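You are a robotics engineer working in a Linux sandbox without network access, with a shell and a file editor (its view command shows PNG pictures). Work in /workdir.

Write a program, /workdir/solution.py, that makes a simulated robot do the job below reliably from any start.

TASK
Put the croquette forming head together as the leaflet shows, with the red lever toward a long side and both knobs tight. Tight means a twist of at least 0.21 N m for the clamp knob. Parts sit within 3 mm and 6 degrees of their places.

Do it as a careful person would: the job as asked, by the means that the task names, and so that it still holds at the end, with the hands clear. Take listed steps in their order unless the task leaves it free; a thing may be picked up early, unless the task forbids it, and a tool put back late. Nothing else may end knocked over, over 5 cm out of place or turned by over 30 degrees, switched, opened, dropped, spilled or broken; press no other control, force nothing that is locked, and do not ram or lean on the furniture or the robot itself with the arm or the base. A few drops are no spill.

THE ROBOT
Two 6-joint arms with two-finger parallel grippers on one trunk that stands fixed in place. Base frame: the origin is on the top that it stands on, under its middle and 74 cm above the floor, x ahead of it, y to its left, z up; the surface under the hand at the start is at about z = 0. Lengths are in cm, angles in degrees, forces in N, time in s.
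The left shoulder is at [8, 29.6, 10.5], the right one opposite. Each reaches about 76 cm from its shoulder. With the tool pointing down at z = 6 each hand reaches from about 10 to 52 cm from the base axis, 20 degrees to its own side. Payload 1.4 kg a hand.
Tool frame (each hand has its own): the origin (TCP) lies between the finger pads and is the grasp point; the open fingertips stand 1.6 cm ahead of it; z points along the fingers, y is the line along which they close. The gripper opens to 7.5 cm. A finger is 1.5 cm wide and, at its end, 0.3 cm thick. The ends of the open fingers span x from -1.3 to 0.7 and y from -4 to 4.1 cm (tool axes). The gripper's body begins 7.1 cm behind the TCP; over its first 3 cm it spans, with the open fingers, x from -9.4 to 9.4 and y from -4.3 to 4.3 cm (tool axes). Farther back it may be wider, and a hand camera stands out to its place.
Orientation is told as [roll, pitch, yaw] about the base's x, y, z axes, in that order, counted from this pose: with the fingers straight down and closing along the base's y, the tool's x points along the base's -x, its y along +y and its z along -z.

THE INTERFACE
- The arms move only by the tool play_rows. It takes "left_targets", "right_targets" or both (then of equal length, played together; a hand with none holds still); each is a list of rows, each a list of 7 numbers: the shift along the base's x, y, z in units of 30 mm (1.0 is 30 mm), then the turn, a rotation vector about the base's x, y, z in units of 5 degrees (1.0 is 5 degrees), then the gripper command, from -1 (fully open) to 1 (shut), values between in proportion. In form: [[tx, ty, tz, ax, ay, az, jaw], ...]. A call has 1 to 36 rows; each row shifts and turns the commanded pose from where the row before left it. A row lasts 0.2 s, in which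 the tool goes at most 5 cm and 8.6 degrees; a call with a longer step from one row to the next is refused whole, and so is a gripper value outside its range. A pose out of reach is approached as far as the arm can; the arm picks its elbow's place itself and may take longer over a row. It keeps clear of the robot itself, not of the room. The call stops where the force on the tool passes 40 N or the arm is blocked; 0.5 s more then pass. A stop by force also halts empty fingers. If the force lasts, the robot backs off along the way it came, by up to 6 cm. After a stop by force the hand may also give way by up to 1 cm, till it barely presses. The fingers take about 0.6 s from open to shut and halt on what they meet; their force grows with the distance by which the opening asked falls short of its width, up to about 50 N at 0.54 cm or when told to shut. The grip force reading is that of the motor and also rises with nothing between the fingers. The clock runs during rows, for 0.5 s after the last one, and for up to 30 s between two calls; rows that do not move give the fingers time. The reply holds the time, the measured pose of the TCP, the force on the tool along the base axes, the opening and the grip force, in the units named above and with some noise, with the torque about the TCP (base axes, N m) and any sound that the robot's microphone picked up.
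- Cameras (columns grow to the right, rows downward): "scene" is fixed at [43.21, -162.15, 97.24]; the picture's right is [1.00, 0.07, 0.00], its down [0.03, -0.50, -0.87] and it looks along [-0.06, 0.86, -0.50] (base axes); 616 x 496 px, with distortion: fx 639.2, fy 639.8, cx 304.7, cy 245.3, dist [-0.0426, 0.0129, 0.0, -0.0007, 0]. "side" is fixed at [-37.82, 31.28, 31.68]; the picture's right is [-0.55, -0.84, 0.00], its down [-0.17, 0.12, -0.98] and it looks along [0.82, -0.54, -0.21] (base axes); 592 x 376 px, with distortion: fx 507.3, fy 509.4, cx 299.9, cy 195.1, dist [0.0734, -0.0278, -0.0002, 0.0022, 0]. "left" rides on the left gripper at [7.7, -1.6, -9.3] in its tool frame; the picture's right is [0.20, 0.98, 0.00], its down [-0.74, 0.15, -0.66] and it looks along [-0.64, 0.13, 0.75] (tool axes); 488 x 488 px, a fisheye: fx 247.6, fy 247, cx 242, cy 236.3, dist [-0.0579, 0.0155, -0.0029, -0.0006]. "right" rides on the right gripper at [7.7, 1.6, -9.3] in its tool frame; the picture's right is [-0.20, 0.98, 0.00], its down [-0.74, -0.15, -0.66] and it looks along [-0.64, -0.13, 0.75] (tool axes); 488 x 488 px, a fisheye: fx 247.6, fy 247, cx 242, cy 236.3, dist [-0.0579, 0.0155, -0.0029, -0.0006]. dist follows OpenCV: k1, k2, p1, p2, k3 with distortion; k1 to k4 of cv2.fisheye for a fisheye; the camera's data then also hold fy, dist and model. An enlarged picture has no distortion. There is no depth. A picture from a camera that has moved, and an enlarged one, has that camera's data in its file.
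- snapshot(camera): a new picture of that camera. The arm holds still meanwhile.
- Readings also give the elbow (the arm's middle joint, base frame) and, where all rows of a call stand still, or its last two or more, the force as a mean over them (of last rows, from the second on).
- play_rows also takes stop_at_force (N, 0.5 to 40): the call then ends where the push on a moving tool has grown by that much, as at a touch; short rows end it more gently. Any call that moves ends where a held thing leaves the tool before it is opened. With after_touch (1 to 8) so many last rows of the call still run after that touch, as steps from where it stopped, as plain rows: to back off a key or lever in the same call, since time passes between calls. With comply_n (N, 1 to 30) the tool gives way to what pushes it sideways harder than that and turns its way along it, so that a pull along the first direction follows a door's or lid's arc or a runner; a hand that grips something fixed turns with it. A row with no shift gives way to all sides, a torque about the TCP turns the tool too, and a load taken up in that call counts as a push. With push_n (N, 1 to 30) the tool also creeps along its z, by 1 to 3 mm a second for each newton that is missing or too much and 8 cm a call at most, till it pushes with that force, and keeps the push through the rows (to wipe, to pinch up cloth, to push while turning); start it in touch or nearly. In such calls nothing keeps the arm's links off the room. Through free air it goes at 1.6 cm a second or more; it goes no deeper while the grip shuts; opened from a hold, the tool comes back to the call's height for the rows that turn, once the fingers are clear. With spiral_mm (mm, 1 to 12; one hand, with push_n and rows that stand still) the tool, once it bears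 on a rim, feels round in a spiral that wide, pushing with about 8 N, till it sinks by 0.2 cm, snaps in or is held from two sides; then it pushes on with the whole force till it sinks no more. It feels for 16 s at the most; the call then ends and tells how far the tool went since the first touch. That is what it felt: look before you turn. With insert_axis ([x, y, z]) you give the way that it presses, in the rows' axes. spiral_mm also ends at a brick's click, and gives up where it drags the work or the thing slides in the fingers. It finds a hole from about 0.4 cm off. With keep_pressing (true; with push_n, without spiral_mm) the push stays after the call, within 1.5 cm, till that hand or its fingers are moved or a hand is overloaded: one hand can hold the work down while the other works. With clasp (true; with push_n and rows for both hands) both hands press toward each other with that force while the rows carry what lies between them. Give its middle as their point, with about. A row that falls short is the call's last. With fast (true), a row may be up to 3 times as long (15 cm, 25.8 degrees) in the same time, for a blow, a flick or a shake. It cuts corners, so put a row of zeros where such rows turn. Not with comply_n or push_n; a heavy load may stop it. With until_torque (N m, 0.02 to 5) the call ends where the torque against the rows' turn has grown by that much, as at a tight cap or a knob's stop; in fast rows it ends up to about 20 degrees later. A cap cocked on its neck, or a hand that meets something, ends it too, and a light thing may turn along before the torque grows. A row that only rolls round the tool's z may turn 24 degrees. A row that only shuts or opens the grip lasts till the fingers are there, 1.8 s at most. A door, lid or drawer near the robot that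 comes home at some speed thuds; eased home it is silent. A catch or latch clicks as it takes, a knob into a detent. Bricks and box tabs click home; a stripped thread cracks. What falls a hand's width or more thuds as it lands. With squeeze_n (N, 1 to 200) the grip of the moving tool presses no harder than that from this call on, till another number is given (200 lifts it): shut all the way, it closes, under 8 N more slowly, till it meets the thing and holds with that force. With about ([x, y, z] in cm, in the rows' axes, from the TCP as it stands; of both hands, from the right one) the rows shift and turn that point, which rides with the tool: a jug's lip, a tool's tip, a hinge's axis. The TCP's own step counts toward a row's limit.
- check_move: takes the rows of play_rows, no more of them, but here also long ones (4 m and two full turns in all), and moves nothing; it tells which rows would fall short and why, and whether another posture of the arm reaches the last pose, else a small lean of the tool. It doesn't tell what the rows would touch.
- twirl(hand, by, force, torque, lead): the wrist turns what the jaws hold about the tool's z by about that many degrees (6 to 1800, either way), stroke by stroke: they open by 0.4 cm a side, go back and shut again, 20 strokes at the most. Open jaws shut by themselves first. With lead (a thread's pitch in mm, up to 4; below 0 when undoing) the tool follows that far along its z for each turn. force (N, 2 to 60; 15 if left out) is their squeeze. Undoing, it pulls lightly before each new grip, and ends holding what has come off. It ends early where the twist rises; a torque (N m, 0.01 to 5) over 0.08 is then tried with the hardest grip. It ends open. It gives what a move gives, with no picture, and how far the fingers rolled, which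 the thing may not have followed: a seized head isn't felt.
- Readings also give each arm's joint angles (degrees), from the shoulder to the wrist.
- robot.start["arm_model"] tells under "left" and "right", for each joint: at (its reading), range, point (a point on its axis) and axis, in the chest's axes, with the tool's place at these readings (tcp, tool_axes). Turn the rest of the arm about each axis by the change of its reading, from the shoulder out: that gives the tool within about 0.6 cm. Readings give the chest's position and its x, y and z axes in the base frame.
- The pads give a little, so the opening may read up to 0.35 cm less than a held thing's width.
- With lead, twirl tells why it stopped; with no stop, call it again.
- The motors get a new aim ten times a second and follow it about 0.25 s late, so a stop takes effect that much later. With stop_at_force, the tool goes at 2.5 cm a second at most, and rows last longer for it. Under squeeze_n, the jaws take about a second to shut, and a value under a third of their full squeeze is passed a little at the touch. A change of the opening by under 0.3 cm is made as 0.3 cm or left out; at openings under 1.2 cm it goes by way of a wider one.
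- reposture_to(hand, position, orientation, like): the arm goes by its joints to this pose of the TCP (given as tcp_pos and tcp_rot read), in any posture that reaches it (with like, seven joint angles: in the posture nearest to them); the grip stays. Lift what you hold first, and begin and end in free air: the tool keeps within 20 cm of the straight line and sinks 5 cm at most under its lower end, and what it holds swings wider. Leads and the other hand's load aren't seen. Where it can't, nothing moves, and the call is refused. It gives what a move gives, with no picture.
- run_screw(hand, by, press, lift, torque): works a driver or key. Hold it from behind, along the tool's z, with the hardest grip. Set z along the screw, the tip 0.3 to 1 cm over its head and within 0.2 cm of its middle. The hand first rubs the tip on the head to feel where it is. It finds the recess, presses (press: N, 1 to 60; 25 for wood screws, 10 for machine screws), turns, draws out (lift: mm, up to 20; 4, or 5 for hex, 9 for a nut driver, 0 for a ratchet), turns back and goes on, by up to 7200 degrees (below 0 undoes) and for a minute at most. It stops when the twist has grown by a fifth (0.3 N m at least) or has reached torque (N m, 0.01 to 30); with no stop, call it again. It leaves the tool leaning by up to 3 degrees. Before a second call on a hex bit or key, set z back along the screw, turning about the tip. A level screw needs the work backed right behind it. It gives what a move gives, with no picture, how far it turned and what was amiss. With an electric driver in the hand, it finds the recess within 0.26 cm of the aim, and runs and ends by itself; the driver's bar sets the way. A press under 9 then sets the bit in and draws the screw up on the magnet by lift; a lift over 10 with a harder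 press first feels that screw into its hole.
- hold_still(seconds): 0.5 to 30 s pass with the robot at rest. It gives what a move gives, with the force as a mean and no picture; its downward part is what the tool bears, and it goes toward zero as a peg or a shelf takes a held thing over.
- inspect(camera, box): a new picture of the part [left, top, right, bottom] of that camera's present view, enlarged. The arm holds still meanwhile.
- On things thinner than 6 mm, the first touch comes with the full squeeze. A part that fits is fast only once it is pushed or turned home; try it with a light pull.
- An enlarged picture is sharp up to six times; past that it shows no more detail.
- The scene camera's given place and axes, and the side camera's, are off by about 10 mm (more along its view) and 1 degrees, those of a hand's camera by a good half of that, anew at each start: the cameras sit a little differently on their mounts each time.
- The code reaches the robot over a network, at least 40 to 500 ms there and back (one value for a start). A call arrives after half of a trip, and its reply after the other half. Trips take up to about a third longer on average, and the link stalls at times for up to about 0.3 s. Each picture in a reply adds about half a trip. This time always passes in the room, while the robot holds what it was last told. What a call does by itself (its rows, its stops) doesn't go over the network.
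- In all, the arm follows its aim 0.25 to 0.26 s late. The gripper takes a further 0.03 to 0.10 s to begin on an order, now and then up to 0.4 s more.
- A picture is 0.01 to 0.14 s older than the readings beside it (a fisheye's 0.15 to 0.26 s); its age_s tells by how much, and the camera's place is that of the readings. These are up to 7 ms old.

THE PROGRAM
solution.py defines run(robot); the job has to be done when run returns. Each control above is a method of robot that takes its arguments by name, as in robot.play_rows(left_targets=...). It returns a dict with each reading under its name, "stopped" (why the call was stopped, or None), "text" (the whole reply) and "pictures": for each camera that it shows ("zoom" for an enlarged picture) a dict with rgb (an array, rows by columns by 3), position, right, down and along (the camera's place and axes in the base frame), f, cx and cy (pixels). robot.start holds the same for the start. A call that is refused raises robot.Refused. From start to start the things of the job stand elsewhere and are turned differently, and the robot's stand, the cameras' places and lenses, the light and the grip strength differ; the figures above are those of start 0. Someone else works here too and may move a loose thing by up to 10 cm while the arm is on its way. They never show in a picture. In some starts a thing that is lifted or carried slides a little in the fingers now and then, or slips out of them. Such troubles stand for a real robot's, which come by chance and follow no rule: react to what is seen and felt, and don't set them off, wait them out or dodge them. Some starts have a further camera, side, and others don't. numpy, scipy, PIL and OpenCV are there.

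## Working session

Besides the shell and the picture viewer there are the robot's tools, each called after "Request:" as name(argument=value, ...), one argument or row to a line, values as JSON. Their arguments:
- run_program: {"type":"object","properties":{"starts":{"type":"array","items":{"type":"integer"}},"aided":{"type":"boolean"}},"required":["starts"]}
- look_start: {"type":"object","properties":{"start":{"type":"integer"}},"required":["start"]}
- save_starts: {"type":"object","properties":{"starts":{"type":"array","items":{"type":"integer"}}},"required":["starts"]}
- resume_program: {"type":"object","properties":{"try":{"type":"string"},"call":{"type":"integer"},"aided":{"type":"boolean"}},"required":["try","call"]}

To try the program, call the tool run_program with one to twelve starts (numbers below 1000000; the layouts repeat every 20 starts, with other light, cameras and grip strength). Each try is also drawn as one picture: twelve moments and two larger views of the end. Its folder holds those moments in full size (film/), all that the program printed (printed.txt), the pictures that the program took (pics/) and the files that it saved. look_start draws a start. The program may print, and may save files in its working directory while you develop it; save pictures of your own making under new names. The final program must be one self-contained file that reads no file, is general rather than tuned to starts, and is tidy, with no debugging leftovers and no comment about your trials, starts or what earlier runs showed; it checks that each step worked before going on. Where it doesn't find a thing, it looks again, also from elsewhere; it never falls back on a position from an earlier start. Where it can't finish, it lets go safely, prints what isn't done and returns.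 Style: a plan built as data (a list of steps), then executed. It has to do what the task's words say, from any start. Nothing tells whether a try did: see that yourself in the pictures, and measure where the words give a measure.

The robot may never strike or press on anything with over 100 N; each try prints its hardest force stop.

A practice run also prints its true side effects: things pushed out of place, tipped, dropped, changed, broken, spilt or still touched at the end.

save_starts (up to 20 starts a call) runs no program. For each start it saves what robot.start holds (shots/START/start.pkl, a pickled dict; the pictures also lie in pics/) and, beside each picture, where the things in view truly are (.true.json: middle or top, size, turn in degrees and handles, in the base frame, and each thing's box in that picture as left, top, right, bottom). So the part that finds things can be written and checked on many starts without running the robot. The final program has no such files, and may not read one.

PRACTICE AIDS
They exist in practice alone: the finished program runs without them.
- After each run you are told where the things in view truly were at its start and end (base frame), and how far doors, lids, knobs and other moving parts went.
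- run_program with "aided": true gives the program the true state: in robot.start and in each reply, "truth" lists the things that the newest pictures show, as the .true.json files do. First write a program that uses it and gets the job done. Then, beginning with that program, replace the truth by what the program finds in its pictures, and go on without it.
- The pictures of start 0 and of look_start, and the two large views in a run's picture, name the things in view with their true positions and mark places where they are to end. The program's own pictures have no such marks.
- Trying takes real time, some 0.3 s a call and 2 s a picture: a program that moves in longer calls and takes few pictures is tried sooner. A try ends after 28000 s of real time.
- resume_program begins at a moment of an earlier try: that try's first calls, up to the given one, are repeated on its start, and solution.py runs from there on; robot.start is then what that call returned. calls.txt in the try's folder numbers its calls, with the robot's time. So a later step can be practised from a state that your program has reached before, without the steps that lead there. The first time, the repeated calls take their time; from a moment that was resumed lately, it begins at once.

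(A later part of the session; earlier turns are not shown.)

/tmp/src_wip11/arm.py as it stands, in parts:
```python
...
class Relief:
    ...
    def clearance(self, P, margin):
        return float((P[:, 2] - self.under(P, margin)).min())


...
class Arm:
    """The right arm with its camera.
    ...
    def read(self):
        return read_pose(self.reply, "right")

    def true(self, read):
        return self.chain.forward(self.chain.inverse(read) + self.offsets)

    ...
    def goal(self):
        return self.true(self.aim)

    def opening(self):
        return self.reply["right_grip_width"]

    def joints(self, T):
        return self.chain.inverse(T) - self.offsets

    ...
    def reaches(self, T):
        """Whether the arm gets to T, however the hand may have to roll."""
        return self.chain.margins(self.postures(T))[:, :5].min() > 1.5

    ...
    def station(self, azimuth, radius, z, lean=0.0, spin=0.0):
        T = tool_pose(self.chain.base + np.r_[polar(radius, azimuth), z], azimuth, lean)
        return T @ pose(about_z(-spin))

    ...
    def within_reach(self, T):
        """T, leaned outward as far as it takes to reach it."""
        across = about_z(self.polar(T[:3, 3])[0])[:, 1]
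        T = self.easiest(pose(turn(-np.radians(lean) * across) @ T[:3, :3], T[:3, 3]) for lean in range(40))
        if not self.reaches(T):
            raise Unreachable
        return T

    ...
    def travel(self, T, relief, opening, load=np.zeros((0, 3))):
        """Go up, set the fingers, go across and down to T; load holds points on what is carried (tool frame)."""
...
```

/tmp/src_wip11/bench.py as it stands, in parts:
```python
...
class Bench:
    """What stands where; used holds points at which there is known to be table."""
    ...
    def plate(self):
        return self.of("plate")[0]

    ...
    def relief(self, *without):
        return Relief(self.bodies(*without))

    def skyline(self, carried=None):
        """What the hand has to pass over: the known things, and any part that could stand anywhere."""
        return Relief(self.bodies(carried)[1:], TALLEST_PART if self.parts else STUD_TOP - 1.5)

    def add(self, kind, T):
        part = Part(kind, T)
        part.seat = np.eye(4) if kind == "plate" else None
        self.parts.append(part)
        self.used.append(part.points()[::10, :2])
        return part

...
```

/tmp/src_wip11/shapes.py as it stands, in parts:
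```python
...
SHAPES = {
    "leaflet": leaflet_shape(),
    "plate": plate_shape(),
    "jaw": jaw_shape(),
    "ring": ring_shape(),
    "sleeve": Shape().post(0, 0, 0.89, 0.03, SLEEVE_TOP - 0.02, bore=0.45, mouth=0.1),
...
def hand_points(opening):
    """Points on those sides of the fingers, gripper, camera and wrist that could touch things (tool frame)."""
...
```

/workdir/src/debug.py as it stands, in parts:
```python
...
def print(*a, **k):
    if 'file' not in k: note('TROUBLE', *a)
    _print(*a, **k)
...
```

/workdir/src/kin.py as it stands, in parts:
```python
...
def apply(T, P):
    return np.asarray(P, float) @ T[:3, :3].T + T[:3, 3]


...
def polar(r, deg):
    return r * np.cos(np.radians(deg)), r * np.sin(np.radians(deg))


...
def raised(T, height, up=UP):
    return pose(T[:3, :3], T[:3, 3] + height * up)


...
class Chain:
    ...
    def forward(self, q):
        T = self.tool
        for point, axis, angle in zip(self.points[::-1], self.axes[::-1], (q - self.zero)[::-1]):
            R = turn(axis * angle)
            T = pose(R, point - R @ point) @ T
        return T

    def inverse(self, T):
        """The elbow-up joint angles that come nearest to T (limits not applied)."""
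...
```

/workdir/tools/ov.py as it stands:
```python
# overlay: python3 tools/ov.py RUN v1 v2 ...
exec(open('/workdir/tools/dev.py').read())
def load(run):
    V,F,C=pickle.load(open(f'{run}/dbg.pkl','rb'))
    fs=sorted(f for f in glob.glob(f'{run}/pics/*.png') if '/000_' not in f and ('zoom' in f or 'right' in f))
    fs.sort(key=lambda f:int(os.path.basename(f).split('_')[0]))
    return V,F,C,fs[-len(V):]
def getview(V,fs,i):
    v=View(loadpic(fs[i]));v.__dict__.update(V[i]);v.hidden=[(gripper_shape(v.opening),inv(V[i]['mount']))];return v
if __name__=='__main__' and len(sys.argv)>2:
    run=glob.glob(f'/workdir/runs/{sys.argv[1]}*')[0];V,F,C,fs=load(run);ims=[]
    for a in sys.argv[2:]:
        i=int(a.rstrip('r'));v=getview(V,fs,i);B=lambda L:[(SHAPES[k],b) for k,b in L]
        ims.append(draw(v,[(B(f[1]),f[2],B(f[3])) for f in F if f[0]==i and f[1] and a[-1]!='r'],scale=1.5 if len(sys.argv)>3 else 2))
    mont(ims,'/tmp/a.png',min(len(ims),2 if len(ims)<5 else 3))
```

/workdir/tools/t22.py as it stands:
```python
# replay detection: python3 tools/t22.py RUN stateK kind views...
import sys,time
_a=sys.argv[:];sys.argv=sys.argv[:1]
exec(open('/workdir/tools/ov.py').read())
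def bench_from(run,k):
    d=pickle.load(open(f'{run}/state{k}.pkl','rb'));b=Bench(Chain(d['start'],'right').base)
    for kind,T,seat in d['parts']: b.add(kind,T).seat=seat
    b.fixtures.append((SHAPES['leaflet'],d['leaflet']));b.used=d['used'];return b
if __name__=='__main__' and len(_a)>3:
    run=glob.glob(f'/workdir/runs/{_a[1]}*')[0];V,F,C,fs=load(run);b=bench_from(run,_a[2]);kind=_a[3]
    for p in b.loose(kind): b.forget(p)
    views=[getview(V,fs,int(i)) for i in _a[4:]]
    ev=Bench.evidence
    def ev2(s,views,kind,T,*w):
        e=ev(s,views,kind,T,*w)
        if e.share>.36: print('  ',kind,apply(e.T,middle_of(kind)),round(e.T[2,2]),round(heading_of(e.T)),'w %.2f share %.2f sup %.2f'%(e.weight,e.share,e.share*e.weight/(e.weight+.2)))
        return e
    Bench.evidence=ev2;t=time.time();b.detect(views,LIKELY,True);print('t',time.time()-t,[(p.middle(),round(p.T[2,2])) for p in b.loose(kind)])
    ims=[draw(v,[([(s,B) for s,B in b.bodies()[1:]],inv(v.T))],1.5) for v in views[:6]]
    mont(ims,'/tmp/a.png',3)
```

```bash
cd /workdir; ls runs/036_start20 runs/036_start29 runs/036_start25 runs/036_start38 runs/036_start35 | head -120; cat tools/t38.py; for s in 20 29 25; do echo "=== $s"; grep -n -E "ASKEW|cand|DROPPED|TROUBLE" runs/036_start$s/log.txt | head -24; done
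```

```text
runs/036_start20:
calls.txt
case356.pkl
case476.pkl
case502.pkl
case528.pkl
case554.pkl
case580.pkl
case606.pkl
dbg.pkl
film
film.png
log.txt
pics
printed.txt
solution.py
state1.pkl
state2.pkl
state3.pkl
state4.pkl
state5.pkl
state6.pkl
state7.pkl
state8.pkl
state9.pkl

runs/036_start25:
calls.txt
case1075.pkl
case1091.pkl
case1176.pkl
case1192.pkl
case1246.pkl
case1262.pkl
case1314.pkl
case346.pkl
case362.pkl
case517.pkl
case699.pkl
case823.pkl
case877.pkl
case893.pkl
case979.pkl
dbg.pkl
film
film.png
log.txt
pics
printed.txt
solution.py
state1.pkl
state10.pkl
state11.pkl
state12.pkl
state13.pkl
state2.pkl
state3.pkl
state4.pkl
state5.pkl
state6.pkl
state7.pkl
state8.pkl
state9.pkl

runs/036_start29:
calls.txt
case361.pkl
case415.pkl
case467.pkl
case521.pkl
case575.pkl
case627.pkl
case681.pkl
dbg.pkl
film
film.png
log.txt
pics
printed.txt
solution.py
state1.pkl
state2.pkl
state3.pkl
state4.pkl
state5.pkl
state6.pkl
state7.pkl
state8.pkl

runs/036_start35:
calls.txt
case313.pkl
case660.pkl
dbg.pkl
film
film.png
log.txt
pics
printed.txt
solution.py
state1.pkl
state2.pkl
state3.pkl
state4.pkl
state5.pkl
state6.pkl

runs/036_start38:
calls.txt
case146.pkl
case212.pkl
case278.pkl
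case354.pkl
case380.pkl
dbg.pkl
film
film.png
log.txt
pics
printed.txt
# converts dev-run case dumps: t38.py RUN n  -> cases/RUN_n.pkl
import sys;_c=sys.argv[:];sys.argv=sys.argv[:1]
exec(open('/workdir/tools/t22.py').read())
run=glob.glob(f'/workdir/runs/{_c[1]}*')[0];V,F,C,fs=load(run)
for n in _c[2:]:
    d=pickle.load(open(f'{run}/case{n}.pkl','rb'))
    st=pickle.load(open(sorted(glob.glob(f'{run}/state*.pkl'))[0],'rb'))
    d['arm']['start']=st['start']
    d['views']=[{k:x for k,x in getview(V,fs,i).__dict__.items() if k not in('image','field','hidden')} for i in d['ids']]
    pickle.dump(d,open(f'/workdir/cases/{_c[1]}_{n}.pkl','wb'))
=== 20
376: 299  849 DROPPED sleeve at [ 40.45 -14.81  12.63] plate [ 46.35 -20.25]
377: 300  849 TROUBLE second sleeve on its stud: dropped
383: 356 1006 ASKEW sleeve near [ 40.79 -14.68  11.13] 8 views -> [ 42.2 -13.7   3.6] up [0.02 0.01 1.  ] tilt 1 minz 2.01
384: 356 1006      cand 0.83 7.8 3 [ 42.2 -13.7   3.6] up [0.02 0.01 1.  ] tilt 1 minz 2.01
385: 356 1006      cand 0.81 7.6 9 [ 42.5 -13.5   3.4] up [-0.18 -0.09  0.98] tilt 12 minz 1.64
386: 356 1006      cand 0.72 7.9 17 [ 42.4 -13.6   4. ] up [ 0.34  0.17 -0.93] tilt 158 minz 2.17
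450: 427 1217 DROPPED bridge at [ 46.12 -20.11  12.19] plate [ 46.36 -20.15]
451: 428 1218 TROUBLE bridge on the studs: dropped
460: 440 1246 TROUBLE bridge on the studs: the hand cannot get at the bridge
468: 450 1270 TROUBLE bridge on the studs: the hand cannot get at the bridge
475: 476 1349 ASKEW bridge near [ 41.67 -28.45   0.  ] 8 views -> [ 42.  -28.1   1. ] up [-0.27 -0.23  0.94] tilt 21 minz 0.03
476: 476 1349      cand 0.8 7.9 14 [ 42.  -28.1   1. ] up [-0.27 -0.23  0.94] tilt 21 minz 0.03
477: 476 1349      cand 0.8 7.9 13 [ 42.  -28.1   1. ] up [-0.27 -0.23  0.94] tilt 21 minz 0.03
478: 476 1349      cand 0.8 7.9 11 [ 42.  -28.1   1. ] up [-0.27 -0.23  0.94] tilt 21 minz 0.03
481: 476 1349 TROUBLE bridge on the studs: the hand cannot get at the bridge
488: 502 1455 ASKEW bridge near [ 41.57 -28.37   0.  ] 8 views -> [ 42.  -28.1   1. ] up [-0.26 -0.23  0.94] tilt 21 minz 0.04
489: 502 1455      cand 0.8 7.9 18 [ 42.  -28.1   1. ] up [-0.27 -0.23  0.94] tilt 21 minz 0.04
490: 502 1455      cand 0.8 7.9 16 [ 42.  -28.1   1. ] up [-0.26 -0.23  0.94] tilt 21 minz 0.04
491: 502 1455      cand 0.8 7.9 14 [ 42.  -28.1   1. ] up [-0.27 -0.23  0.94] tilt 21 minz 0.04
494: 502 1455 TROUBLE bridge on the studs: the hand cannot get at the bridge
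501: 528 1557 ASKEW bridge near [ 41.56 -28.4    0.  ] 8 views -> [ 42.1 -28.1   1. ] up [-0.27 -0.23  0.94] tilt 21 minz 0.02
502: 528 1557      cand 0.8 7.9 16 [ 42.1 -28.1   1. ] up [-0.27 -0.23  0.94] tilt 21 minz 0.02
503: 528 1557      cand 0.8 7.9 14 [ 42.1 -28.1   1. ] up [-0.27 -0.23  0.94] tilt 21 minz 0.02
504: 528 1557      cand 0.8 7.9 13 [ 42.1 -28.1   1. ] up [-0.27 -0.23  0.94] tilt 21 minz 0.02
=== 29
375: 304  867 DROPPED sleeve at [36.54 -8.29 11.81] plate [ 43.1  -12.48]
376: 305  867 TROUBLE second sleeve on its stud: dropped
382: 361 1011 ASKEW sleeve near [36.7  -8.2  10.03] 8 views -> [ 35.5 -11.2   2.6] up [0.22 0.97 0.04] tilt 88 minz 1.63
383: 361 1011      cand 0.76 8.0 11 [ 35.5 -11.2   2.6] up [0.22 0.97 0.04] tilt 88 minz 1.63
384: 361 1011      cand 0.76 8.0 3 [ 35.5 -11.2   2.6] up [0.22 0.97 0.02] tilt 89 minz 1.68
385: 361 1011      cand 0.74 8.0 2 [ 35.4 -11.3   2.7] up [-0.24 -0.97  0.04] tilt 88 minz 1.73
388: 361 1011 TROUBLE second sleeve on its stud: the hand cannot get at the sleeve
393: 415 1179 ASKEW sleeve near [ 35.49 -11.2    2.58] 8 views -> [ 35.5 -11.2   2.6] up [0.22 0.98 0.02] tilt 89 minz 1.65
394: 415 1179      cand 0.76 8.0 8 [ 35.5 -11.2   2.6] up [0.22 0.98 0.02] tilt 89 minz 1.66
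395: 415 1179      cand 0.76 8.0 3 [ 35.5 -11.2   2.6] up [0.22 0.98 0.02] tilt 89 minz 1.65
396: 415 1179      cand 0.72 8.0 6 [ 35.5 -11.2   2.6] up [-0.23 -0.97  0.02] tilt 89 minz 1.68
399: 415 1179 TROUBLE second sleeve on its stud: the hand cannot get at the sleeve
404: 467 1331 ASKEW sleeve near [ 35.51 -11.23   2.57] 8 views -> [ 35.5 -11.2   2.6] up [-0.24 -0.97  0.02] tilt 89 minz 1.63
405: 467 1331      cand 0.76 8.0 8 [ 35.5 -11.2   2.6] up [0.23 0.97 0.01] tilt 90 minz 1.66
406: 467 1331      cand 0.76 8.0 3 [ 35.5 -11.2   2.6] up [0.23 0.97 0.01] tilt 90 minz 1.66
407: 467 1331      cand 0.72 8.0 6 [ 35.5 -11.2   2.6] up [-0.24 -0.97  0.03] tilt 89 minz 1.64
410: 467 1331 TROUBLE second sleeve on its stud: the hand cannot get at the sleeve
415: 521 1493 ASKEW sleeve near [ 35.52 -11.19   2.56] 8 views -> [ 35.5 -11.2   2.5] up [0.22 0.98 0.02] tilt 89 minz 1.59
416: 521 1493      cand 0.76 8.0 8 [ 35.5 -11.2   2.5] up [0.22 0.98 0.02] tilt 89 minz 1.59
417: 521 1493      cand 0.76 8.0 3 [ 35.5 -11.2   2.5] up [0.22 0.98 0.01] tilt 89 minz 1.59
418: 521 1493      cand 0.73 8.0 5 [ 35.5 -11.2   2.5] up [-0.22 -0.97  0.01] tilt 90 minz 1.62
421: 521 1493 TROUBLE second sleeve on its stud: the hand cannot get at the sleeve
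426: 575 1657 ASKEW sleeve near [ 35.52 -11.22   2.51] 8 views -> [ 35.5 -11.2   2.5] up [-0.22 -0.97  0.01] tilt 89 minz 1.59
427: 575 1657      cand 0.77 8.0 9 [ 35.5 -11.2   2.5] up [0.22 0.98 0.01] tilt 89 minz 1.59
=== 25
23:  55  247 TROUBLE jaw 1 on its pin: something has been moved
333: 289  787 DROPPED sleeve at [30.46 -8.36 11.89] plate [ 36.24 -13.79]
334: 290  789 TROUBLE second sleeve on its stud: dropped
340: 346  947 ASKEW sleeve near [31.02 -8.   10.2 ] 8 views -> False
341: 346  947      cand 0.52 5.2 9 [ 34.9 -22.    0.7] up [ 0.68 -0.73  0.04] tilt 88 minz -0.29
342: 346  947      cand 0.39 1.7 3 [ 30.9 -16.2   1.4] up [-0.39  0.57 -0.72] tilt 136 minz -0.38
343: 346  947      cand 0.38 7.2 5 [ 31.5 -17.    2.2] up [ 0.59 -0.7   0.4 ] tilt 66 minz 0.76
344: 362 1004 ASKEW sleeve near [ 36.26 -13.66   0.  ] 8 views -> [30.9 -8.2  8.2] up [-0.2  -0.33  0.92] tilt 23 minz 6.43
345: 362 1004      cand 0.81 8.0 5 [30.9 -8.2  8.2] up [-0.2  -0.33  0.92] tilt 23 minz 6.43
346: 362 1004      cand 0.81 8.0 2 [30.9 -8.2  8.2] up [-0.2  -0.33  0.92] tilt 23 minz 6.43
347: 362 1004      cand 0.49 6.5 4 [ 35.  -22.3   0.6] up [ 0.72 -0.69 -0.08] tilt 95 minz -0.43
424: 433 1207 DROPPED bridge at [ 35.96 -25.22  10.08] plate [ 36.18 -13.63]
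425: 434 1208 TROUBLE bridge on the studs: dropped
442: 460 1265 DROPPED bridge at [ 36.43 -13.69  10.32] plate [ 36.28 -13.55]
443: 461 1266 TROUBLE bridge on the studs: dropped
449: 517 1430 ASKEW bridge near [ 36.36 -13.59   8.56] 8 views -> [ 36.3 -13.7   4.9] up [-0.01 -0.    1.  ] tilt 0 minz 4.96
450: 517 1430      cand 0.77 8.0 14 [ 36.3 -13.7   4.9] up [-0.01 -0.    1.  ] tilt 0 minz 4.96
451: 517 1430      cand 0.77 8.0 13 [ 36.3 -13.7   4.9] up [-0.01 -0.    1.  ] tilt 0 minz 4.96
452: 517 1430      cand 0.77 8.0 12 [ 36.3 -13.7   4.9] up [-0.01 -0.    1.  ] tilt 0 minz 4.96
595: 642 1799 DROPPED nozzle at [ 35.69 -14.15  11.62] plate [ 36.18 -13.59]
596: 643 1800 TROUBLE nozzle in the bridge: dropped
602: 699 1949 ASKEW nozzle near [ 36.19 -13.86  10.01] 8 views -> [ 36.2 -13.7   6.7] up [0.02 0.01 1.  ] tilt 1 minz 5.06
603: 699 1949      cand 0.81 8.0 5 [ 36.2 -13.7   6.7] up [0.02 0.01 1.  ] tilt 1 minz 5.06
604: 699 1949      cand 0.81 8.0 0 [ 36.2 -13.7   6.7] up [0.02 0.01 1.  ] tilt 1 minz 5.06
```

```bash
cd /workdir; grep -n -v -E "^ *[0-9]+ +[0-9]+    (fit|settle)" runs/036_start38/log.txt | tail -45 | cut -c1-260; echo; echo ======; grep -n -v -E "^ *[0-9]+ +[0-9]+    (fit|settle)" runs/036_start35/log.txt | tail -50 | cut -c1-260
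```

```text
117: 278  850      cand 0.76 8.0 4 [ 33.2 -24.4   3. ] up [ 0.02 -0.01 -1.  ] tilt 179 minz -0.03
118: 278  850      cand 0.76 8.0 3 [ 33.2 -24.4   3. ] up [ 0.02 -0.01 -1.  ] tilt 179 minz -0.03
119: 278  850   part jaw [ 33.25 -24.36] 59 -1.0
120: 278  852   SNATCH cost 11.4 width 5.32 z [ 0.15  0.11 -0.98] y [-0.68  0.73 -0.02] q [ 15.   4. 122.  47.  83. -33.]
133: 289  875   SNATCHED w 5.17 [ 33.3 -24.3   3.1] up [-0.   -0.01 -1.  ] tilt 179 minz 0.12 [ 0.12  0.18  0.16 -0.13  0.02 -0.07] [-0.7 -0.2  0.1]
134: 292  880   SETDOWN jaw [ 28.7 -13.5   3. ] up [-0. -0. -1.] tilt 180 minz 0.00
137: 301  897    touched [ 28.1  -13.03   3.34] [ 28.07 -13.08   2.99] [-0.2 -1.4  3.2]
138: 303  898   FORGET jaw [ 28.68 -13.54   0.  ]
139: 303  898 SEARCH [ 28.68 -13.54   0.  ]
140: 338  962 SEARCHED ['jaw']
141: 354 1030 ASKEW jaw near [ 28.68 -13.54   0.  ] 8 views -> [ 29.5 -12.2   2.5] up [-0.23 -0.54 -0.81] tilt 144 minz 0.10
142: 354 1030      cand 0.77 8.0 5 [ 29.5 -12.2   2.5] up [-0.23 -0.54 -0.81] tilt 144 minz 0.10
143: 354 1030      cand 0.77 8.0 4 [ 29.5 -12.2   2.5] up [-0.23 -0.54 -0.81] tilt 144 minz 0.10
144: 354 1030      cand 0.77 8.0 0 [ 29.5 -12.2   2.5] up [-0.23 -0.54 -0.81] tilt 144 minz 0.10
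145: 354 1030   part jaw [ 29.5 -12.2] -134 -0.8
146: 354 1032   SNATCH cost 6.1 width 1.4 z [ 0.47  0.67 -0.58] y [0.23 0.54 0.81] q [  5. -15. 161.  -6.  48.  43.]
159: 365 1065   SNATCHED w 1.31 [ 29.8 -12.2   2.5] up [-0.22 -0.54 -0.81] tilt 144 minz 0.12 [-0.02 -0.04  0.   -0.08 -0.06 -0.1 ] [ 0.6  0.9 -0.6]
160: 368 1071   SETDOWN jaw [27.  -3.2  1.1] up [ 0.48 -0.13  0.87] tilt 30 minz 0.00
163: 377 1105    touched [25.39 -1.53  3.42] [25.14 -1.46  3.11] [-0.9  1.   0.4]
164: 380 1110   FORGET jaw [26.96 -3.21  0.  ]
165: 380 1110 SEARCH [26.96 -3.21  0.  ]
166: 380 1112 SEARCHED ['jaw']
167: 380 1117 ASKEW jaw near [26.96 -3.21  0.  ] 0 views -> False
168: 380 1117      cand 0.0 0.0 17 [ 11.5 -19.2   1.5] up [ 0.   -0.59  0.81] tilt 36 minz 0.08
169: 380 1117      cand 0.0 0.0 16 [ 10.  -19.7   1. ] up [ 0.   -0.59  0.81] tilt 36 minz -0.34
170: 380 1117      cand 0.0 0.0 15 [ 11.  -19.7   1. ] up [ 0.   -0.59  0.81] tilt 36 minz -0.01
171: 380 1122 ASKEW jaw near [ 40.81 -22.63   0.  ] 0 views -> False
172: 380 1122      cand 0.0 0.0 17 [ 25.3 -38.6   1.5] up [ 0.   -0.59  0.81] tilt 36 minz 0.08
173: 380 1122      cand 0.0 0.0 16 [ 23.8 -39.1   1. ] up [ 0.   -0.59  0.81] tilt 36 minz -0.34
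174: 380 1122      cand 0.0 0.0 15 [ 24.8 -39.1   1. ] up [ 0.   -0.59  0.81] tilt 36 minz -0.01
175: 380 1122 JAWCHECK
176: 380 1124   pick jaw cost 1.1 az/r [61.05 12.93] q [ 82. -29. 148.  64.  87. -79.] lean 0
177: 380 1125 TROUBLE jaw 2 on its pin: a pose is out of reach
178: 380 1125 STEP 1 jaw 2 on its pin AGAIN
179: 380 1128 TROUBLE jaw 2 on its pin: the base plate was not found
180: 380 1128 STEP 1 jaw 2 on its pin AGAIN
181: 380 1129 TROUBLE jaw 2 on its pin: the base plate was not found
182: 380 1129 STEP 1 jaw 2 on its pin AGAIN
183: 380 1131 TROUBLE jaw 2 on its pin: the base plate was not found
184: 380 1131 STEP 1 jaw 2 on its pin AGAIN
185: 380 1134 TROUBLE jaw 2 on its pin: the base plate was not found
186: 380 1134 STEP 1 jaw 2 on its pin AGAIN
187: 380 1136 TROUBLE jaw 2 on its pin: the base plate was not found
188: 380 1137 TROUBLE Not done: jaw 2 on its pin; jaw 3 on its pin; jaw 4 on its pin; jaw 5 on its pin; jaw 6 on its pin; drive ring over the pegs
189: 380 1137 TROUBLE calls 380 time 1137 cpu 165 MB 452

======
506: 578 1466   MISS 0.146 [ 0.12 -0.08 -0.12  0.29 -0.12 -0.03]
511: 580 1473   MISS 0.187 [-0.05  0.15 -0.1  -0.04  0.02  0.32]
516: 582 1480   MISS 0.125 [-0.04 -0.11 -0.14 -0.08  0.42 -0.1 ]
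521: 584 1488   MISS 0.052 [ 0.    0.02  0.22  0.23 -0.17  0.36]
522: 584 1488   level [ 0.    0.02  2.02  0.23 -0.17  0.36] [ 0.6 -0.3 -0.4]
523: 585 1492   level [-0.03 -0.01  0.46  0.1  -0.22  0.35] [1.  0.3 0.5]
524: 585 1492   insert
525: 585 1492   level [-0.03 -0.01  0.46  0.1  -0.22  0.35] [1.  0.3 0.5]
526: 586 1495   level [-0.    0.01 -0.04  0.19 -0.26  0.35] [1.  0.4 1.8]
527: 588 1501   check
530: 589 1502 STEP 6 drive ring over the pegs 
531: 589 1503   pick ring cost 1.2 az/r [-7.92 49.18] q [-12.  49.  59.  57.  89.  -2.] lean 14
535: 597 1520    lower [ 0.07 -0.03  0.07 -0.09 -0.09 -0.16] [0.  0.2 1. ]
539: 601 1528   picked w 4.20 hold vs plan [-0.05 -0.02 -0.07 -0.36  0.38 -1.05]
540: 603 1535 DROPPED ring at [ 42.27 -27.87  12.15] plate [ 43.25 -24.49]
541: 604 1536 TROUBLE drive ring over the pegs: dropped
542: 604 1536 STEP 6 drive ring over the pegs AGAIN
543: 605 1537   FORGET ring [ 43.08 -24.52  10.4 ]
544: 610 1550 REPLATE [ 0.07 -0.03  0.    0.    0.   -0.02]
545: 610 1550 SEARCH [ 42.11 -27.87  12.15]
546: 644 1637 SEARCHED ['ring']
547: 660 1703 ASKEW ring near [ 43.08 -24.52  10.4 ] 8 views -> [ 50.9 -30.7   4.1] up [ 0.69 -0.22  0.69] tilt 47 minz 0.06
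548: 660 1703      cand 0.68 6.8 15 [ 50.9 -30.7   4.1] up [ 0.69 -0.22  0.69] tilt 47 minz 0.06
549: 660 1703      cand 0.68 6.8 13 [ 50.9 -30.7   4.1] up [ 0.69 -0.22  0.69] tilt 47 minz 0.05
550: 660 1703      cand 0.68 6.8 10 [ 50.9 -30.7   4.1] up [ 0.69 -0.22  0.69] tilt 47 minz 0.05
551: 660 1703   part ring [ 50.87 -30.67] 132 0.7
552: 660 1705   SNATCH cost 4.3 width 1.8 z [ 0.42 -0.41 -0.81] y [ 0.47  0.86 -0.19] q [ 13.  45.  67.  46. 118.  30.]
565: 671 1746   SNATCHED w 1.73 [ 50.9 -30.7   4.3] up [ 0.68 -0.23  0.69] tilt 46 minz 0.29 [ 0.09 -0.1   0.06  0.18 -0.04 -0.09] [-1.6  0.6 -0.1]
566: 674 1756   SETDOWN ring [14.6 -6.5  2.8] up [-0.13  0.48  0.87] tilt 30 minz 0.00
567: 674 1756 TROUBLE drive ring over the pegs: a pose is out of reach
568: 674 1756 STEP 6 drive ring over the pegs AGAIN
569: 676 1762   SETDOWN ring [14.6 -6.5  2.8] up [-0.13  0.48  0.87] tilt 30 minz 0.00
570: 676 1762 TROUBLE drive ring over the pegs: a pose is out of reach
571: 676 1762 STEP 6 drive ring over the pegs AGAIN
572: 678 1768   SETDOWN ring [14.6 -6.5  2.8] up [-0.13  0.48  0.87] tilt 30 minz 0.00
573: 678 1769 TROUBLE drive ring over the pegs: a pose is out of reach
574: 678 1769 STEP 6 drive ring over the pegs AGAIN
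575: 680 1774   SETDOWN ring [14.6 -6.5  2.8] up [-0.13  0.48  0.87] tilt 30 minz 0.00
576: 680 1774 TROUBLE drive ring over the pegs: a pose is out of reach
577: 680 1774 STEP 6 drive ring over the pegs AGAIN
578: 682 1779   SETDOWN ring [14.6 -6.5  2.8] up [-0.13  0.48  0.87] tilt 30 minz 0.00
579: 682 1779 TROUBLE drive ring over the pegs: a pose is out of reach
580: 682 1779 STEP 6 drive ring over the pegs AGAIN
581: 684 1785   SETDOWN ring [14.6 -6.5  2.8] up [-0.13  0.48  0.87] tilt 30 minz 0.00
582: 684 1785 TROUBLE drive ring over the pegs: a pose is out of reach
583: 686 1790   SETDOWN ring [14.6 -6.5  2.8] up [-0.13  0.48  0.87] tilt 30 minz 0.00
584: 688 1797   SETDOWN ring [14.6 -6.5  2.8] up [-0.13  0.48  0.87] tilt 30 minz 0.00
585: 690 1803   SETDOWN ring [14.6 -6.5  2.8] up [-0.13  0.48  0.87] tilt 30 minz 0.00
586: 690 1804 TROUBLE Not done: drive ring over the pegs
587: 690 1804 TROUBLE calls 690 time 1804 cpu 167 MB 491
```

```bash
cd /workdir; cat tools/t22.py; cat > tools/t41.py <<'E'
# stuck-route debugging: t41.py RUN CALL case
import sys;_c=sys.argv[:];sys.argv=sys.argv[:1]
exec(open('/workdir/tools/t37.py').read().split("if __name__")[0])
run=glob.glob(f'/workdir/runs/{_c[1]}*')[0];V,F,C,fs=load(run)
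d=pickle.load(open(f'{run}/case{_c[3]}.pkl','rb'));st=pickle.load(open(sorted(glob.glob(f'{run}/state*.pkl'))[0],'rb'))
class R: start=st['start']
arm=Arm(R);arm.offsets,arm.mount=d['arm']['offsets'],d['arm']['mount'];b=Bench(arm.chain.base)
for kind,T,seat in d['parts']: b.add(kind,T).seat=seat
b.fixtures.append((SHAPES['leaflet'],d['leaflet']));b.used=d['used']
rep=[c[2] for c in C[:int(_c[2])] if 'right_tcp_pos' in c[2]][-1];arm.reply=rep;arm.aim=arm.read();arm.asked=arm.opening()
print(np.degrees(arm.joints(arm.goal())).round(),arm.goal()[:3,3],np.degrees(arm.chain.limits).round())
E
cat > /tmp/a.py <<'E'
import sys;sys.argv=['x','036_start38','380','380']
exec(open('/workdir/tools/t41.py').read())
T=arm.goal()
for h in (0,2,4,6,8,10,12):
    U=raised(T,h);print(h,np.degrees(arm.joints(U)).round(),arm.reaches(U),b.skyline().clearance(apply(U,hand_points(3.0)),2.0),arm.stands.clearance(apply(U,hand_points(3.0)),0))
    try: W=arm.within_reach(U);print('   ',np.degrees(arm.joints(W)).round())
    except Unreachable: print('   no')
E
python3 /tmp/a.py
```

```text
# replay detection: python3 tools/t22.py RUN stateK kind views...
import sys,time
_a=sys.argv[:];sys.argv=sys.argv[:1]
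exec(open('/workdir/tools/ov.py').read())
def bench_from(run,k):
    d=pickle.load(open(f'{run}/state{k}.pkl','rb'));b=Bench(Chain(d['start'],'right').base)
    for kind,T,seat in d['parts']: b.add(kind,T).seat=seat
    b.fixtures.append((SHAPES['leaflet'],d['leaflet']));b.used=d['used'];return b
if __name__=='__main__' and len(_a)>3:
    run=glob.glob(f'/workdir/runs/{_a[1]}*')[0];V,F,C,fs=load(run);b=bench_from(run,_a[2]);kind=_a[3]
    for p in b.loose(kind): b.forget(p)
    views=[getview(V,fs,int(i)) for i in _a[4:]]
    ev=Bench.evidence
    def ev2(s,views,kind,T,*w):
        e=ev(s,views,kind,T,*w)
        if e.share>.36: print('  ',kind,apply(e.T,middle_of(kind)),round(e.T[2,2]),round(heading_of(e.T)),'w %.2f share %.2f sup %.2f'%(e.weight,e.share,e.share*e.weight/(e.weight+.2)))
        return e
    Bench.evidence=ev2;t=time.time();b.detect(views,LIKELY,True);print('t',time.time()-t,[(p.middle(),round(p.T[2,2])) for p in b.loose(kind)])
    ims=[draw(v,[([(s,B) for s,B in b.bodies()[1:]],inv(v.T))],1.5) for v in views[:6]]
    mont(ims,'/tmp/a.png',3)
[ 88.  36.  88.  82. 145.  20.] [20.303 -0.047  8.622] [[-148.  173.]
 [ -88.  118.]
 [  22.  175.]
 [ -88.   88.]
 [   2.  178.]
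 [-118.  118.]]
0 [ 88.  36.  88.  82. 145.  20.] True 1.797375375067828 6.297375375067828
    [ 88.  36.  88.  82. 145.  20.]
2 [ 88.  35.  85.  85. 145.  20.] True 3.797375375067828 8.297375375067828
    [ 88.  35.  85.  85. 145.  20.]
4 [ 88.  34.  82.  89. 145.  20.] False 5.797375375067828 10.297375375067828
    [ 88.  31.  86.  86. 146.  22.]
6 [ 88.  33.  79.  94. 145.  20.] False 7.797375375067828 12.297375375067828
    [ 89.  28.  86.  86. 148.  25.]
8 [ 88.  32.  75.  98. 145.  20.] False 9.79737537506783 14.29737537506783
    [ 89.  24.  86.  86. 151.  27.]
10 [ 88.  32.  71. 102. 145.  20.] False 11.79737537506783 16.29737537506783
    [ 90.  21.  86.  86. 153.  30.]
12 [ 88.  33.  66. 107. 145.  20.] False 13.79737537506783 18.29737537506783
    [ 90.  18.  86.  86. 156.  33.]
```

```bash
cd /workdir; grep -n -A14 "def stands_shape\|def hand_points\|def gripper_shape" src/shapes.py; cat src/find.py
```

```text
243:def stands_shape(base):
244-    """The robot's own column and the feet of its arms; base is where one arm stands."""
245-    stands = Shape().post(0, 0, 5.0, 0, 4.5).post(0, 0, 3.2, 0, 45)
246-    for y in (base[1], -base[1]):
247-        foot = box_corners((0.5, 9), (y - 10, y + 10), (0,))[[0, 1, 3, 2], :2]
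248-        stands.post(base[0], y, 5.2, 0, 22).slab(foot, [], 0, 0.6)
249-    return stands
250-
251-
252-def finger_corners(opening):
253-    """Per finger and section: the front inner, front outer, back outer and back inner corner (tool frame)."""
254-    one = np.array([[(xf, yi, zf), (xf, yf, zf), (xb, yb, zb), (xb, yi, zb)] for zf, xf, yf, zb, xb, yb, yi in FINGER])
255-    one[..., 1] += opening / 2
256-    return one, one * [1, -1, 1]
257-
--
259:def gripper_shape(opening):
260-    """The gripper as what it hides from the hand's camera."""
261-    shape = Shape()
262-    for finger in finger_corners(opening):
263-        shape.slabs += [Solid(finger[i:i + 2].reshape(-1, 3)) for i in range(len(FINGER) - 1)]
264-    shape.slabs.append(Solid(box_corners((-9.3, 1.4), (-6.3, 6.3), (-22, -6.0))))
265-    return shape
266-
267-
268-def finger_outline(opening):
269-    """The edges of the open fingers that stand out against the table."""
270-    shape = Shape()
271-    for finger in finger_corners(opening):
272-        shape.line(np.vstack([finger[3::-1, 1], finger[0, 0], finger[:4, 3]]), 0.04)
273-    return shape
--
284:def hand_points(opening):
285-    """Points on those sides of the fingers, gripper, camera and wrist that could touch things (tool frame)."""
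286-    points = []
287-    for finger in finger_corners(opening):
288-        for low, high in zip(finger[:-1], finger[1:]):
289-            for corners in np.linspace(low, high, 2 + int(np.abs(high - low).max() / 0.45)):
290-                for a, b in zip(corners, np.roll(corners, -1, axis=0)):
291-                    points.append(np.linspace(a, b, 2 + int(np.abs(a - b).max() / 0.9)))
292-    half = max(4.4, opening / 2 + 2.6)
293-    points.append(patch((-9.4, -half, -6.2), (1.4, -half, -6.2), (-9.4, half, -6.2), 0.8))
294-    points.append(patch((1.4, -half, -6.2), (1.4, -half, -9.0), (1.4, half, -6.2), 0.8))
295-    camera = [(6.2, -8.9), (9.3, -8.9), (10.1, -10.1), (10.1, -12.5)]
296-    for (x0, z0), (x1, z1) in zip(camera[:-1], camera[1:]):
297-        points.append(patch((x0, -0.6, z0), (x1, -0.6, z1), (x0, 3.8, z0), 0.8))
298-    for z in (-13.0, -20.0):


# ---------------------------------------------------------------- finding things on the table

FACES = {"plate": PLATE_TOP, "ring": RING_TOP, "bridge": BRIDGE_TOP, "jaw": JAW_TOP,
         "nozzle": NOZZLE_TOP, "sleeve": SLEEVE_TOP, "knob": KNOB_TOP, "tube": TUBE_TOP}
PERIODS = {"plate": 180, "ring": 360, "bridge": 180, "jaw": 360}
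# The parts that can fall over, by how many degrees they lean on their sides, and those that differ end from end.
LYING = {"sleeve": 90, "knob": 90, "nozzle": 90, "tube": 82.7}
TWO_ENDED = ("knob", "nozzle", "tube")
# How far off a pose may be (cm and radians) before it is fitted.
UNCALIBRATED = np.array([1.5, 1.5, 1.5, 0.08, 0.08, 0.1])
CALIBRATED = np.array([0.5, 0.5, 0.25, 0.012, 0.012, 0.05])
RESTING = np.array([0.6, 0.6, 0.2, 0.008, 0.008, 0.1])


def middle_of(kind):
    """The middle of a part's main body, in its own frame."""
    return np.array([3.5, 0.9, 0.0]) if kind == "jaw" else FACES[kind] / 2 * UP * (kind in LYING)


def has_fallen(T):
    return T[2, 2] < 0.5


def tilts_of(kind):
    """The ways in which a part can rest, as degrees of tilt."""
    return [0] + [LYING.get(kind)] * (kind in LYING) + [180] * (kind in TWO_ENDED)


def heading_of(T):
    return np.degrees(np.arctan2(T[1, 2], T[0, 2])) if has_fallen(T) else yaw_of(T)


def about_middle(kind, T):
    """A part as a body in a level frame at its middle, and that frame's pose."""
    middle = pose(about_z(heading_of(T)), apply(T, middle_of(kind)))
    return [(SHAPES[kind], inv(middle) @ T)], middle


def resting(kind, x, y, heading, tilt=0):
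    """The pose of a part that rests on the table with its middle at x, y."""
    if not tilt:
        return flat(x, y, heading) @ pose(p=-middle_of(kind) * (1, 1, 0))
    T = flat(x, y, heading) @ pose(turn([0, np.radians(tilt), 0])) @ pose(p=-middle_of(kind))
    return raised(T, -apply(T, SHAPES[kind].points)[:, 2].min())


def laid_flat(kind, T):
    tilt = min(tilts_of(kind), key=lambda tilt: abs(np.cos(np.radians(tilt)) - T[2, 2]))
    return resting(kind, *apply(T, middle_of(kind))[:2], heading_of(T), tilt)


def overturned(kind, T):
    """The pose of a round part that has been turned end over end where it is."""
    return laid_flat(kind, T @ pose(DOWN_AXES, 2 * middle_of(kind)))


def plan_of(kind, tilt):
    """The edges by which a resting part is known from above: their points, their tangents and their height."""
    shape, T, lying = SHAPES[kind], resting(kind, 0, 0, 0, tilt), 0 < tilt < 180
    points, tangents = shape.edges(np.array([-100.0, 0, 0])) if lying else (shape.points, shape.tangents)
    level = apply(T, middle_of(kind))[2] if lying else FACES[kind]
    chosen = np.nonzero(np.abs(apply(T, points)[:, 2] - level) < (0.4 if lying else 0.09))[0]
    chosen = chosen[np.linspace(0, len(chosen) - 1, 90 if lying or kind in PERIODS else 48).astype(int)]
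    return apply(T, points[chosen]), tangents[chosen] @ T[:3, :3].T, level


class Overhead:
    """A picture redrawn as the level z would look from straight above."""

    def __init__(self, view, z=1.4, centre=None, half=36.0, cell=0.15, steepest=66):
        self.view, self.z, self.cell, self.eye = view, z, cell, view.T[:3, 3]
        self.corner = (self.eye[:2] if centre is None else centre[:2]) - half
        self.n = 4 * int(half / cell / 2)
        P = self.places(np.stack(np.meshgrid(np.arange(self.n), np.arange(self.n)), -1))
        seen = apply(inv(view.T), P)
        uv = view.project(seen)
        self.image = view.sample(uv)
        clear = view.clear(seen[2::4, 2::4].reshape(-1, 3), 0.2).reshape(self.n // 4, -1)
        self.valid = cv2.resize(clear.astype(np.float32), None, fx=4, fy=4) > 0.9
        self.valid &= unit(self.eye - P)[..., 2] > np.cos(np.radians(steepest))
        self.fields = {}

    def places(self, cells):
        return np.concatenate([self.corner + self.cell * cells, np.full(cells.shape[:-1] + (1,), self.z)], -1)

    def field(self, blur, stride):
        if (blur, stride) not in self.fields:
            self.fields[blur, stride] = (edge_directions(self.image, blur) * self.valid)[:, ::stride, ::stride]
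        return self.fields[blur, stride]

    def matches(self, kind, most, tilt=0, slack=0.0, least=0.3):
        """The likeliest poses of a part that rests on the table, as (score, pose)."""
        points, tangents, level = plan_of(kind, tilt)
        scale = (self.eye[2] - self.z) / (self.eye[2] - level)
        stride = 2 if kind in PERIODS else 1
        field = self.field(2 * stride + round(slack / self.cell), stride)
        yaws = np.arange(0, 360, 7.5) if 0 < tilt < 180 or kind == "jaw" else np.arange(0, PERIODS.get(kind, 1), 4)
        pad, n = int(12 * scale / self.cell / stride), field.shape[1]
        field = np.pad(field, ((0, 0), (pad, pad), (pad, pad))).astype(np.uint16)
        best, best_yaw = np.zeros((n, n), np.uint16), np.zeros((n, n))
        for yaw in yaws:
            R = about_z(yaw)
            at = np.round(points @ R.T * scale / self.cell / stride).astype(int) + pad
            normal = tangents @ (about_z(90) @ R).T
            total = np.zeros_like(best)
            for k, (x, y, _) in zip(direction_index(normal), at):
                total += field[k, y:y + n, x:x + n]
            best_yaw[total > best] = yaw
            best = np.maximum(best, total)
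        best = best / (255 * len(points))
        found = []
        while len(found) < most and best.max() > least:
            y, x = np.unravel_index(best.argmax(), best.shape)
            p = self.eye + (self.places(stride * np.array([x, y])) - self.eye) / scale
            found.append((float(best[y, x]), resting(kind, p[0], p[1], best_yaw[y, x], tilt)))
            cv2.circle(best, (int(x), int(y)), int(1.2 / self.cell / stride), 0, -1)
        return found


def fit_part(view, kind, T, spread=RESTING, others=(), reach=6):
    """Refine a part's pose T (base frame) in one picture."""
    bodies, middle = about_middle(kind, T)
    eye = inv(view.T)
    fit = fit_edges(view, bodies, eye @ middle, spread, [(s, eye @ B) for s, B in others], reach)
    return fit._replace(X=view.T @ fit.X @ bodies[0][1])


def seek_part(view, kind, T, others, span):
    """Fit a loose part that is expected within span (cm) of the pose T."""
    bodies, middle = about_middle(kind, T)
    fit = seek(view, bodies, middle, CALIBRATED, others, span)
    return fit._replace(X=fit.X @ bodies[0][1])


def seek(view, bodies, T, spread, others, span=1.0, swing=0.06):
    """Fit bodies that are expected within span (cm) and swing (radians) of the pose T (base frame)."""
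    eye = inv(view.T)
    others = [(shape, eye @ B) for shape, B in others]
    across = (span, min(span / 10, 0.1))
    grid = lattice(across, across, None, None, None, (swing, 0.02) if swing else None)
    start, _ = best_shift(view, bodies, eye @ T, grid, others, blur=4)
    fit = fit_edges(view, bodies, start, spread, others, reach=10, prior=eye @ T)
    return fit._replace(X=view.T @ fit.X)


def spot_plate(views, guesses=(), load=()):
    """The pose of the plate, which may bear a load [(shape, seat)], or None if the pictures do not show it."""
    fits = []
    for view in views:
        for T in [*guesses, *(T for _, T in Overhead(view).matches("plate", 2, slack=0.8))]:
            for reach in (14, 6):
                fit = fit_part(view, "plate", T, UNCALIBRATED, [(shape, T @ seat) for shape, seat in load], reach)
                T = fit.X
            fits.append(fit)
    best = max(fits, key=lambda fit: fit.share * min(1.0, fit.count / 500), default=None)
    return laid_flat("plate", best.X) if best and best.share > 0.42 else None


def vote(views, shape, poses, blur):
    """How well the shape's edges agree with all the pictures, for each of the poses."""
    pick = np.linspace(0, len(shape.points) - 1, 110).astype(int)
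    ends = np.r_[shape.points[pick], shape.points[pick] + 0.2 * shape.tangents[pick]]
    scores = np.zeros(len(poses))
    for view in views:
        X = inv(view.T) @ poses
        uv = view.project((ends @ X[:, :3, :3].transpose(0, 2, 1) + X[:, None, :3, 3]).astype(np.float32))
        uv, ahead = uv[:, :len(pick)], uv[:, len(pick):]
        kind = (direction_index((ahead - uv).reshape(-1, 2)).reshape(len(poses), -1) + 4) % 8
        field = view.directions(blur)
        x, y = np.clip(uv + 0.5, 0, len(field[0]) - 1).astype(int).transpose(2, 0, 1)
        scores += ((field[kind, y, x] - field.mean(0, np.float32)[y, x]) * view.shows(uv, 12)).mean(1)
    return scores


def find_leaflet(views, base):
    """The pose of the leaflet, which stands facing the arm's base."""
    shape, rough = SHAPES["leaflet"], []
    offsets = np.array([flat(x, y) for x in np.arange(-36, 37, 2.0) for y in np.arange(36, 76, 1.5)])
    for yaw in np.arange(-110, 11, 3.0):
        poses = flat(base[0], base[1], yaw) @ offsets
        scores = vote(views, shape, poses, 8)
        rough.append((scores.max(), poses[scores.argmax()]))
    around = np.array([flat(d[0], d[1], d[5]) for d in lattice((2.4, 0.4), (1.6, 0.4), None, None, None, (3, 0.75))])
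    poses = np.vstack([T @ around for _, T in sorted(rough, key=lambda r: -r[0])[:5]])
    return poses[vote(views, shape, poses, 3).argmax()]
```

```bash
cd /workdir; cat > /tmp/a.py <<'E'
import sys;sys.argv=['x','036_start38','380','380']
exec(open('/workdir/tools/t41.py').read())
import inspect
def route(self, stops, relief, points):
        poses = []
        for a, b in zip(stops[:-1], stops[1:]):
            n = 2 + int(np.degrees(np.abs((b - a) * [2, 1, 1, 1, 1, 0.7]).max()) / 3)
            poses += [self.chain.forward(q + self.offsets) for q in np.linspace(a, b, n)]
        lifts = np.zeros(len(poses))
        for _ in range(3):
            lack = np.array([self.HEADROOM - relief.clearance(apply(T, points), self.ELBOWROOM) for T in poses]).clip(0)
            apart = np.abs(np.arange(len(lack)) - np.arange(len(lack))[:, None])
            lack = (lack - 0.4 * (apart - 1).clip(0)).max(1)
            lifts += lack
            print('lack',lack.round(1))
            if lifts.max() > 15:
                print('too high');return None
            if lack.max() < 0.1:
                break
            try:
                poses = [self.within_reach(raised(T, lift)) for T, lift in zip(poses, lack)]
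            except Unreachable:
                print('unreach');return None
        print('stands',np.array([self.stands.clearance(apply(T, points), 0.0) for T in poses]).round(1))
        return poses if all(self.stands.clearance(apply(T, points), 0.0) > 0 for T in poses) else None
Arm.route=route
arm.play=lambda *a,**k:print('played')
arm.travel(arm.within_reach(arm.station(15,24,13,-15)),b.skyline(),0.6)
E
python3 /tmp/a.py
```

```text
[ 88.  36.  88.  82. 145.  20.] [20.303 -0.047  8.622] [[-148.  173.]
 [ -88.  118.]
 [  22.  175.]
 [ -88.   88.]
 [   2.  178.]
 [-118.  118.]]
lack [1.1 1.1 1.  1.  1.  1.  0.9 0.9 0.9 0.8 0.8 0.8 0.7 0.7 0.6 0.6 0.5 0.5 0.4 0.4 0.3 0.2 0.1 0.1 0.  0.  0.  0.  0.  0.  0.  0.  0.  0.  0.  0.  0.  0.  0.  0.  0.  0.  0.  0.  0.  0.  0.  0.  0.
 0. ]
lack [0. 0. 0. 0. 0. 0. 0. 0. 0. 0. 0. 0. 0. 0. 0. 0. 0. 0. 0. 0. 0. 0. 0. 0. 0. 0. 0. 0. 0. 0. 0. 0. 0. 0. 0. 0. 0. 0. 0. 0. 0. 0. 0. 0. 0. 0. 0. 0. 0. 0.]
stands [ 7.7  7.7  7.7  7.7  7.7  7.7  7.7  7.7  7.7  7.7  7.7  7.7  7.7  7.7  7.7  7.8  7.8  7.8  7.8  7.8  7.8  7.8  7.8  7.8  7.8  7.9  8.   8.1  8.2  8.3  8.4  8.5  8.6  8.8  8.9  9.   9.1  9.3  9.4
  9.6  9.7  9.9 10.1 10.2 10.4 10.6 10.8 10.9 11.1 11.3]
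played
played
```

```bash
cd /workdir; cat >> tools/t41.py <<'E'
over=arm.station(*arm.polar(b.plate.T[:3,3]),5);arm.shift=(over-arm.true(over))[:3,3]*(1,1,0)
print('shift',arm.shift,'offsets',np.degrees(arm.offsets),'cmd',rep['cmd'],'read',np.degrees(arm.chain.inverse(arm.read())))
arm.aim=arm.chain.forward(np.radians(rep['cmd']))
E
python3 /tmp/a.py; tail -12 runs/036_start38/calls.txt | cut -c1-200; grep -n -A12 "SETDOWN jaw \[27" runs/036_start38/log.txt | cut -c1-220
```

```text
[ 88.  36.  88.  82. 145.  20.] [20.303 -0.047  8.622] [[-148.  173.]
 [ -88.  118.]
 [  22.  175.]
 [ -88.   88.]
 [   2.  178.]
 [-118.  118.]]
shift [-1.028  0.222 -0.   ] offsets [-0.    -0.272 -0.419 -1.682  2.897  5.355] cmd [ 87.859  35.42   87.696  81.802 144.357  19.86 ] read [ 87.647  36.002  87.946  81.506 144.669  19.816]
lack [0.7 0.7 0.7 0.7 0.7 0.7 0.6 0.6 0.6 0.5 0.5 0.5 0.5 0.4 0.4 0.3 0.3 0.2 0.2 0.1 0.1 0.  0.  0.  0.  0.  0.  0.  0.  0.  0.  0.  0.  0.  0.  0.  0.  0.  0.  0.  0.  0.  0.  0.  0.  0.  0.  0.  0.
 0. ]
lack [0. 0. 0. 0. 0. 0. 0. 0. 0. 0. 0. 0. 0. 0. 0. 0. 0. 0. 0. 0. 0. 0. 0. 0. 0. 0. 0. 0. 0. 0. 0. 0. 0. 0. 0. 0. 0. 0. 0. 0. 0. 0. 0. 0. 0. 0. 0. 0. 0. 0.]
stands [-26.2   7.7   7.7   7.7   7.7   7.7   7.7   7.7   7.7   7.7   7.7   7.7   7.7   7.7   7.7   7.7   7.7   7.8   7.8   7.8   7.8   7.8   7.8   7.9   8.    8.1   8.1   8.2   8.3   8.4   8.5   8.6   8.7
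   8.9   9.    9.1   9.2   9.4   9.5   9.7   9.8  10.   10.1  10.3  10.4  10.6  10.8  11.   11.1  11.3]
lack [0.8 0.9 0.9 1.  1.  1.1 1.1 1.1 1.2 1.2 1.2 1.2 1.2 1.2 1.2 1.2 1.2 1.2 1.2 1.2 1.2 1.1 1.1 1.  1.  0.9 0.8 0.7 0.6 0.5 0.4 0.3 0.2 0.1 0.  0.  0.  0.  0.  0.  0.  0.  0.  0.  0.  0.  0.  0.  0.
 0.  0.  0.  0.  0.  0.  0.  0.  0.  0. ]
lack [0. 0. 0. 0. 0. 0. 0. 0. 0. 0. 0. 0. 0. 0. 0. 0. 0. 0. 0. 0. 0. 0. 0. 0. 0. 0. 0. 0. 0. 0. 0. 0. 0. 0. 0. 0. 0. 0. 0. 0. 0. 0. 0. 0. 0. 0. 0. 0. 0. 0. 0. 0. 0. 0. 0. 0. 0. 0. 0.]
stands [-26.1   7.8   7.8   7.8   7.8   7.7   7.7   7.7   7.7   7.7   7.7   7.7   7.7   7.7   7.7   7.7   7.7   7.7   7.7   7.7   7.7   7.7   7.8   7.8   7.8   7.8   7.8   7.8   7.8   7.8   7.8   7.8   7.8
   7.8   7.9   8.1   8.3   8.4   8.6   8.8   9.    9.2   9.4   9.7   9.9  10.1  10.4  10.4  10.4  10.4  10.4  10.4  10.4  10.4  10.4  10.6  10.8  11.   11.3]
369 860.1 s play_rows
370 861.0 s play_rows
371 861.1 s inspect
372 865.6 s play_rows
373 867.1 s play_rows
374 868.6 s play_rows
375 870.0 s play_rows
376 871.5 s play_rows
377 872.8 s play_rows
378 874.1 s play_rows
379 877.4 s play_rows
380 879.2 s play_rows
160: 368 1071   SETDOWN jaw [27.  -3.2  1.1] up [ 0.48 -0.13  0.87] tilt 30 minz 0.00
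161- 371 1086    fit v153 jaw share 0.74 n 196 [-0.01 -0.07  0.04 -0.33 -0.89  0.34]
162- 372 1094    settle [-0.03  0.12  0.07  0.39  0.41 -0.16] [-0.6  1.3  0.1] q [ 80.  34. 100.  58. 146.   6.] cmd-q [ 0.1  0.2 -0.1  0.2  0.2 -0.1]
163- 377 1105    touched [25.39 -1.53  3.42] [25.14 -1.46  3.11] [-0.9  1.   0.4]
164- 380 1110   FORGET jaw [26.96 -3.21  0.  ]
165- 380 1110 SEARCH [26.96 -3.21  0.  ]
166- 380 1112 SEARCHED ['jaw']
167- 380 1117 ASKEW jaw near [26.96 -3.21  0.  ] 0 views -> False
168- 380 1117      cand 0.0 0.0 17 [ 11.5 -19.2   1.5] up [ 0.   -0.59  0.81] tilt 36 minz 0.08
169- 380 1117      cand 0.0 0.0 16 [ 10.  -19.7   1. ] up [ 0.   -0.59  0.81] tilt 36 minz -0.34
170- 380 1117      cand 0.0 0.0 15 [ 11.  -19.7   1. ] up [ 0.   -0.59  0.81] tilt 36 minz -0.01
171- 380 1122 ASKEW jaw near [ 40.81 -22.63   0.  ] 0 views -> False
172- 380 1122      cand 0.0 0.0 17 [ 25.3 -38.6   1.5] up [ 0.   -0.59  0.81] tilt 36 minz 0.08Traceback (most recent call last):
  File "/tmp/a.py", line 28, in <module>
    arm.travel(arm.within_reach(arm.station(15,24,13,-15)),b.skyline(),0.6)
    ~~~~~~~~~~^^^^^^^^^^^^^^^^^^^^^^^^^^^^^^^^^^^^^^^^^^^^^^^^^^^^^^^^^^^^^
  File "<string>", line 269, in travel
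Unreachable: a pose is out of reach
```

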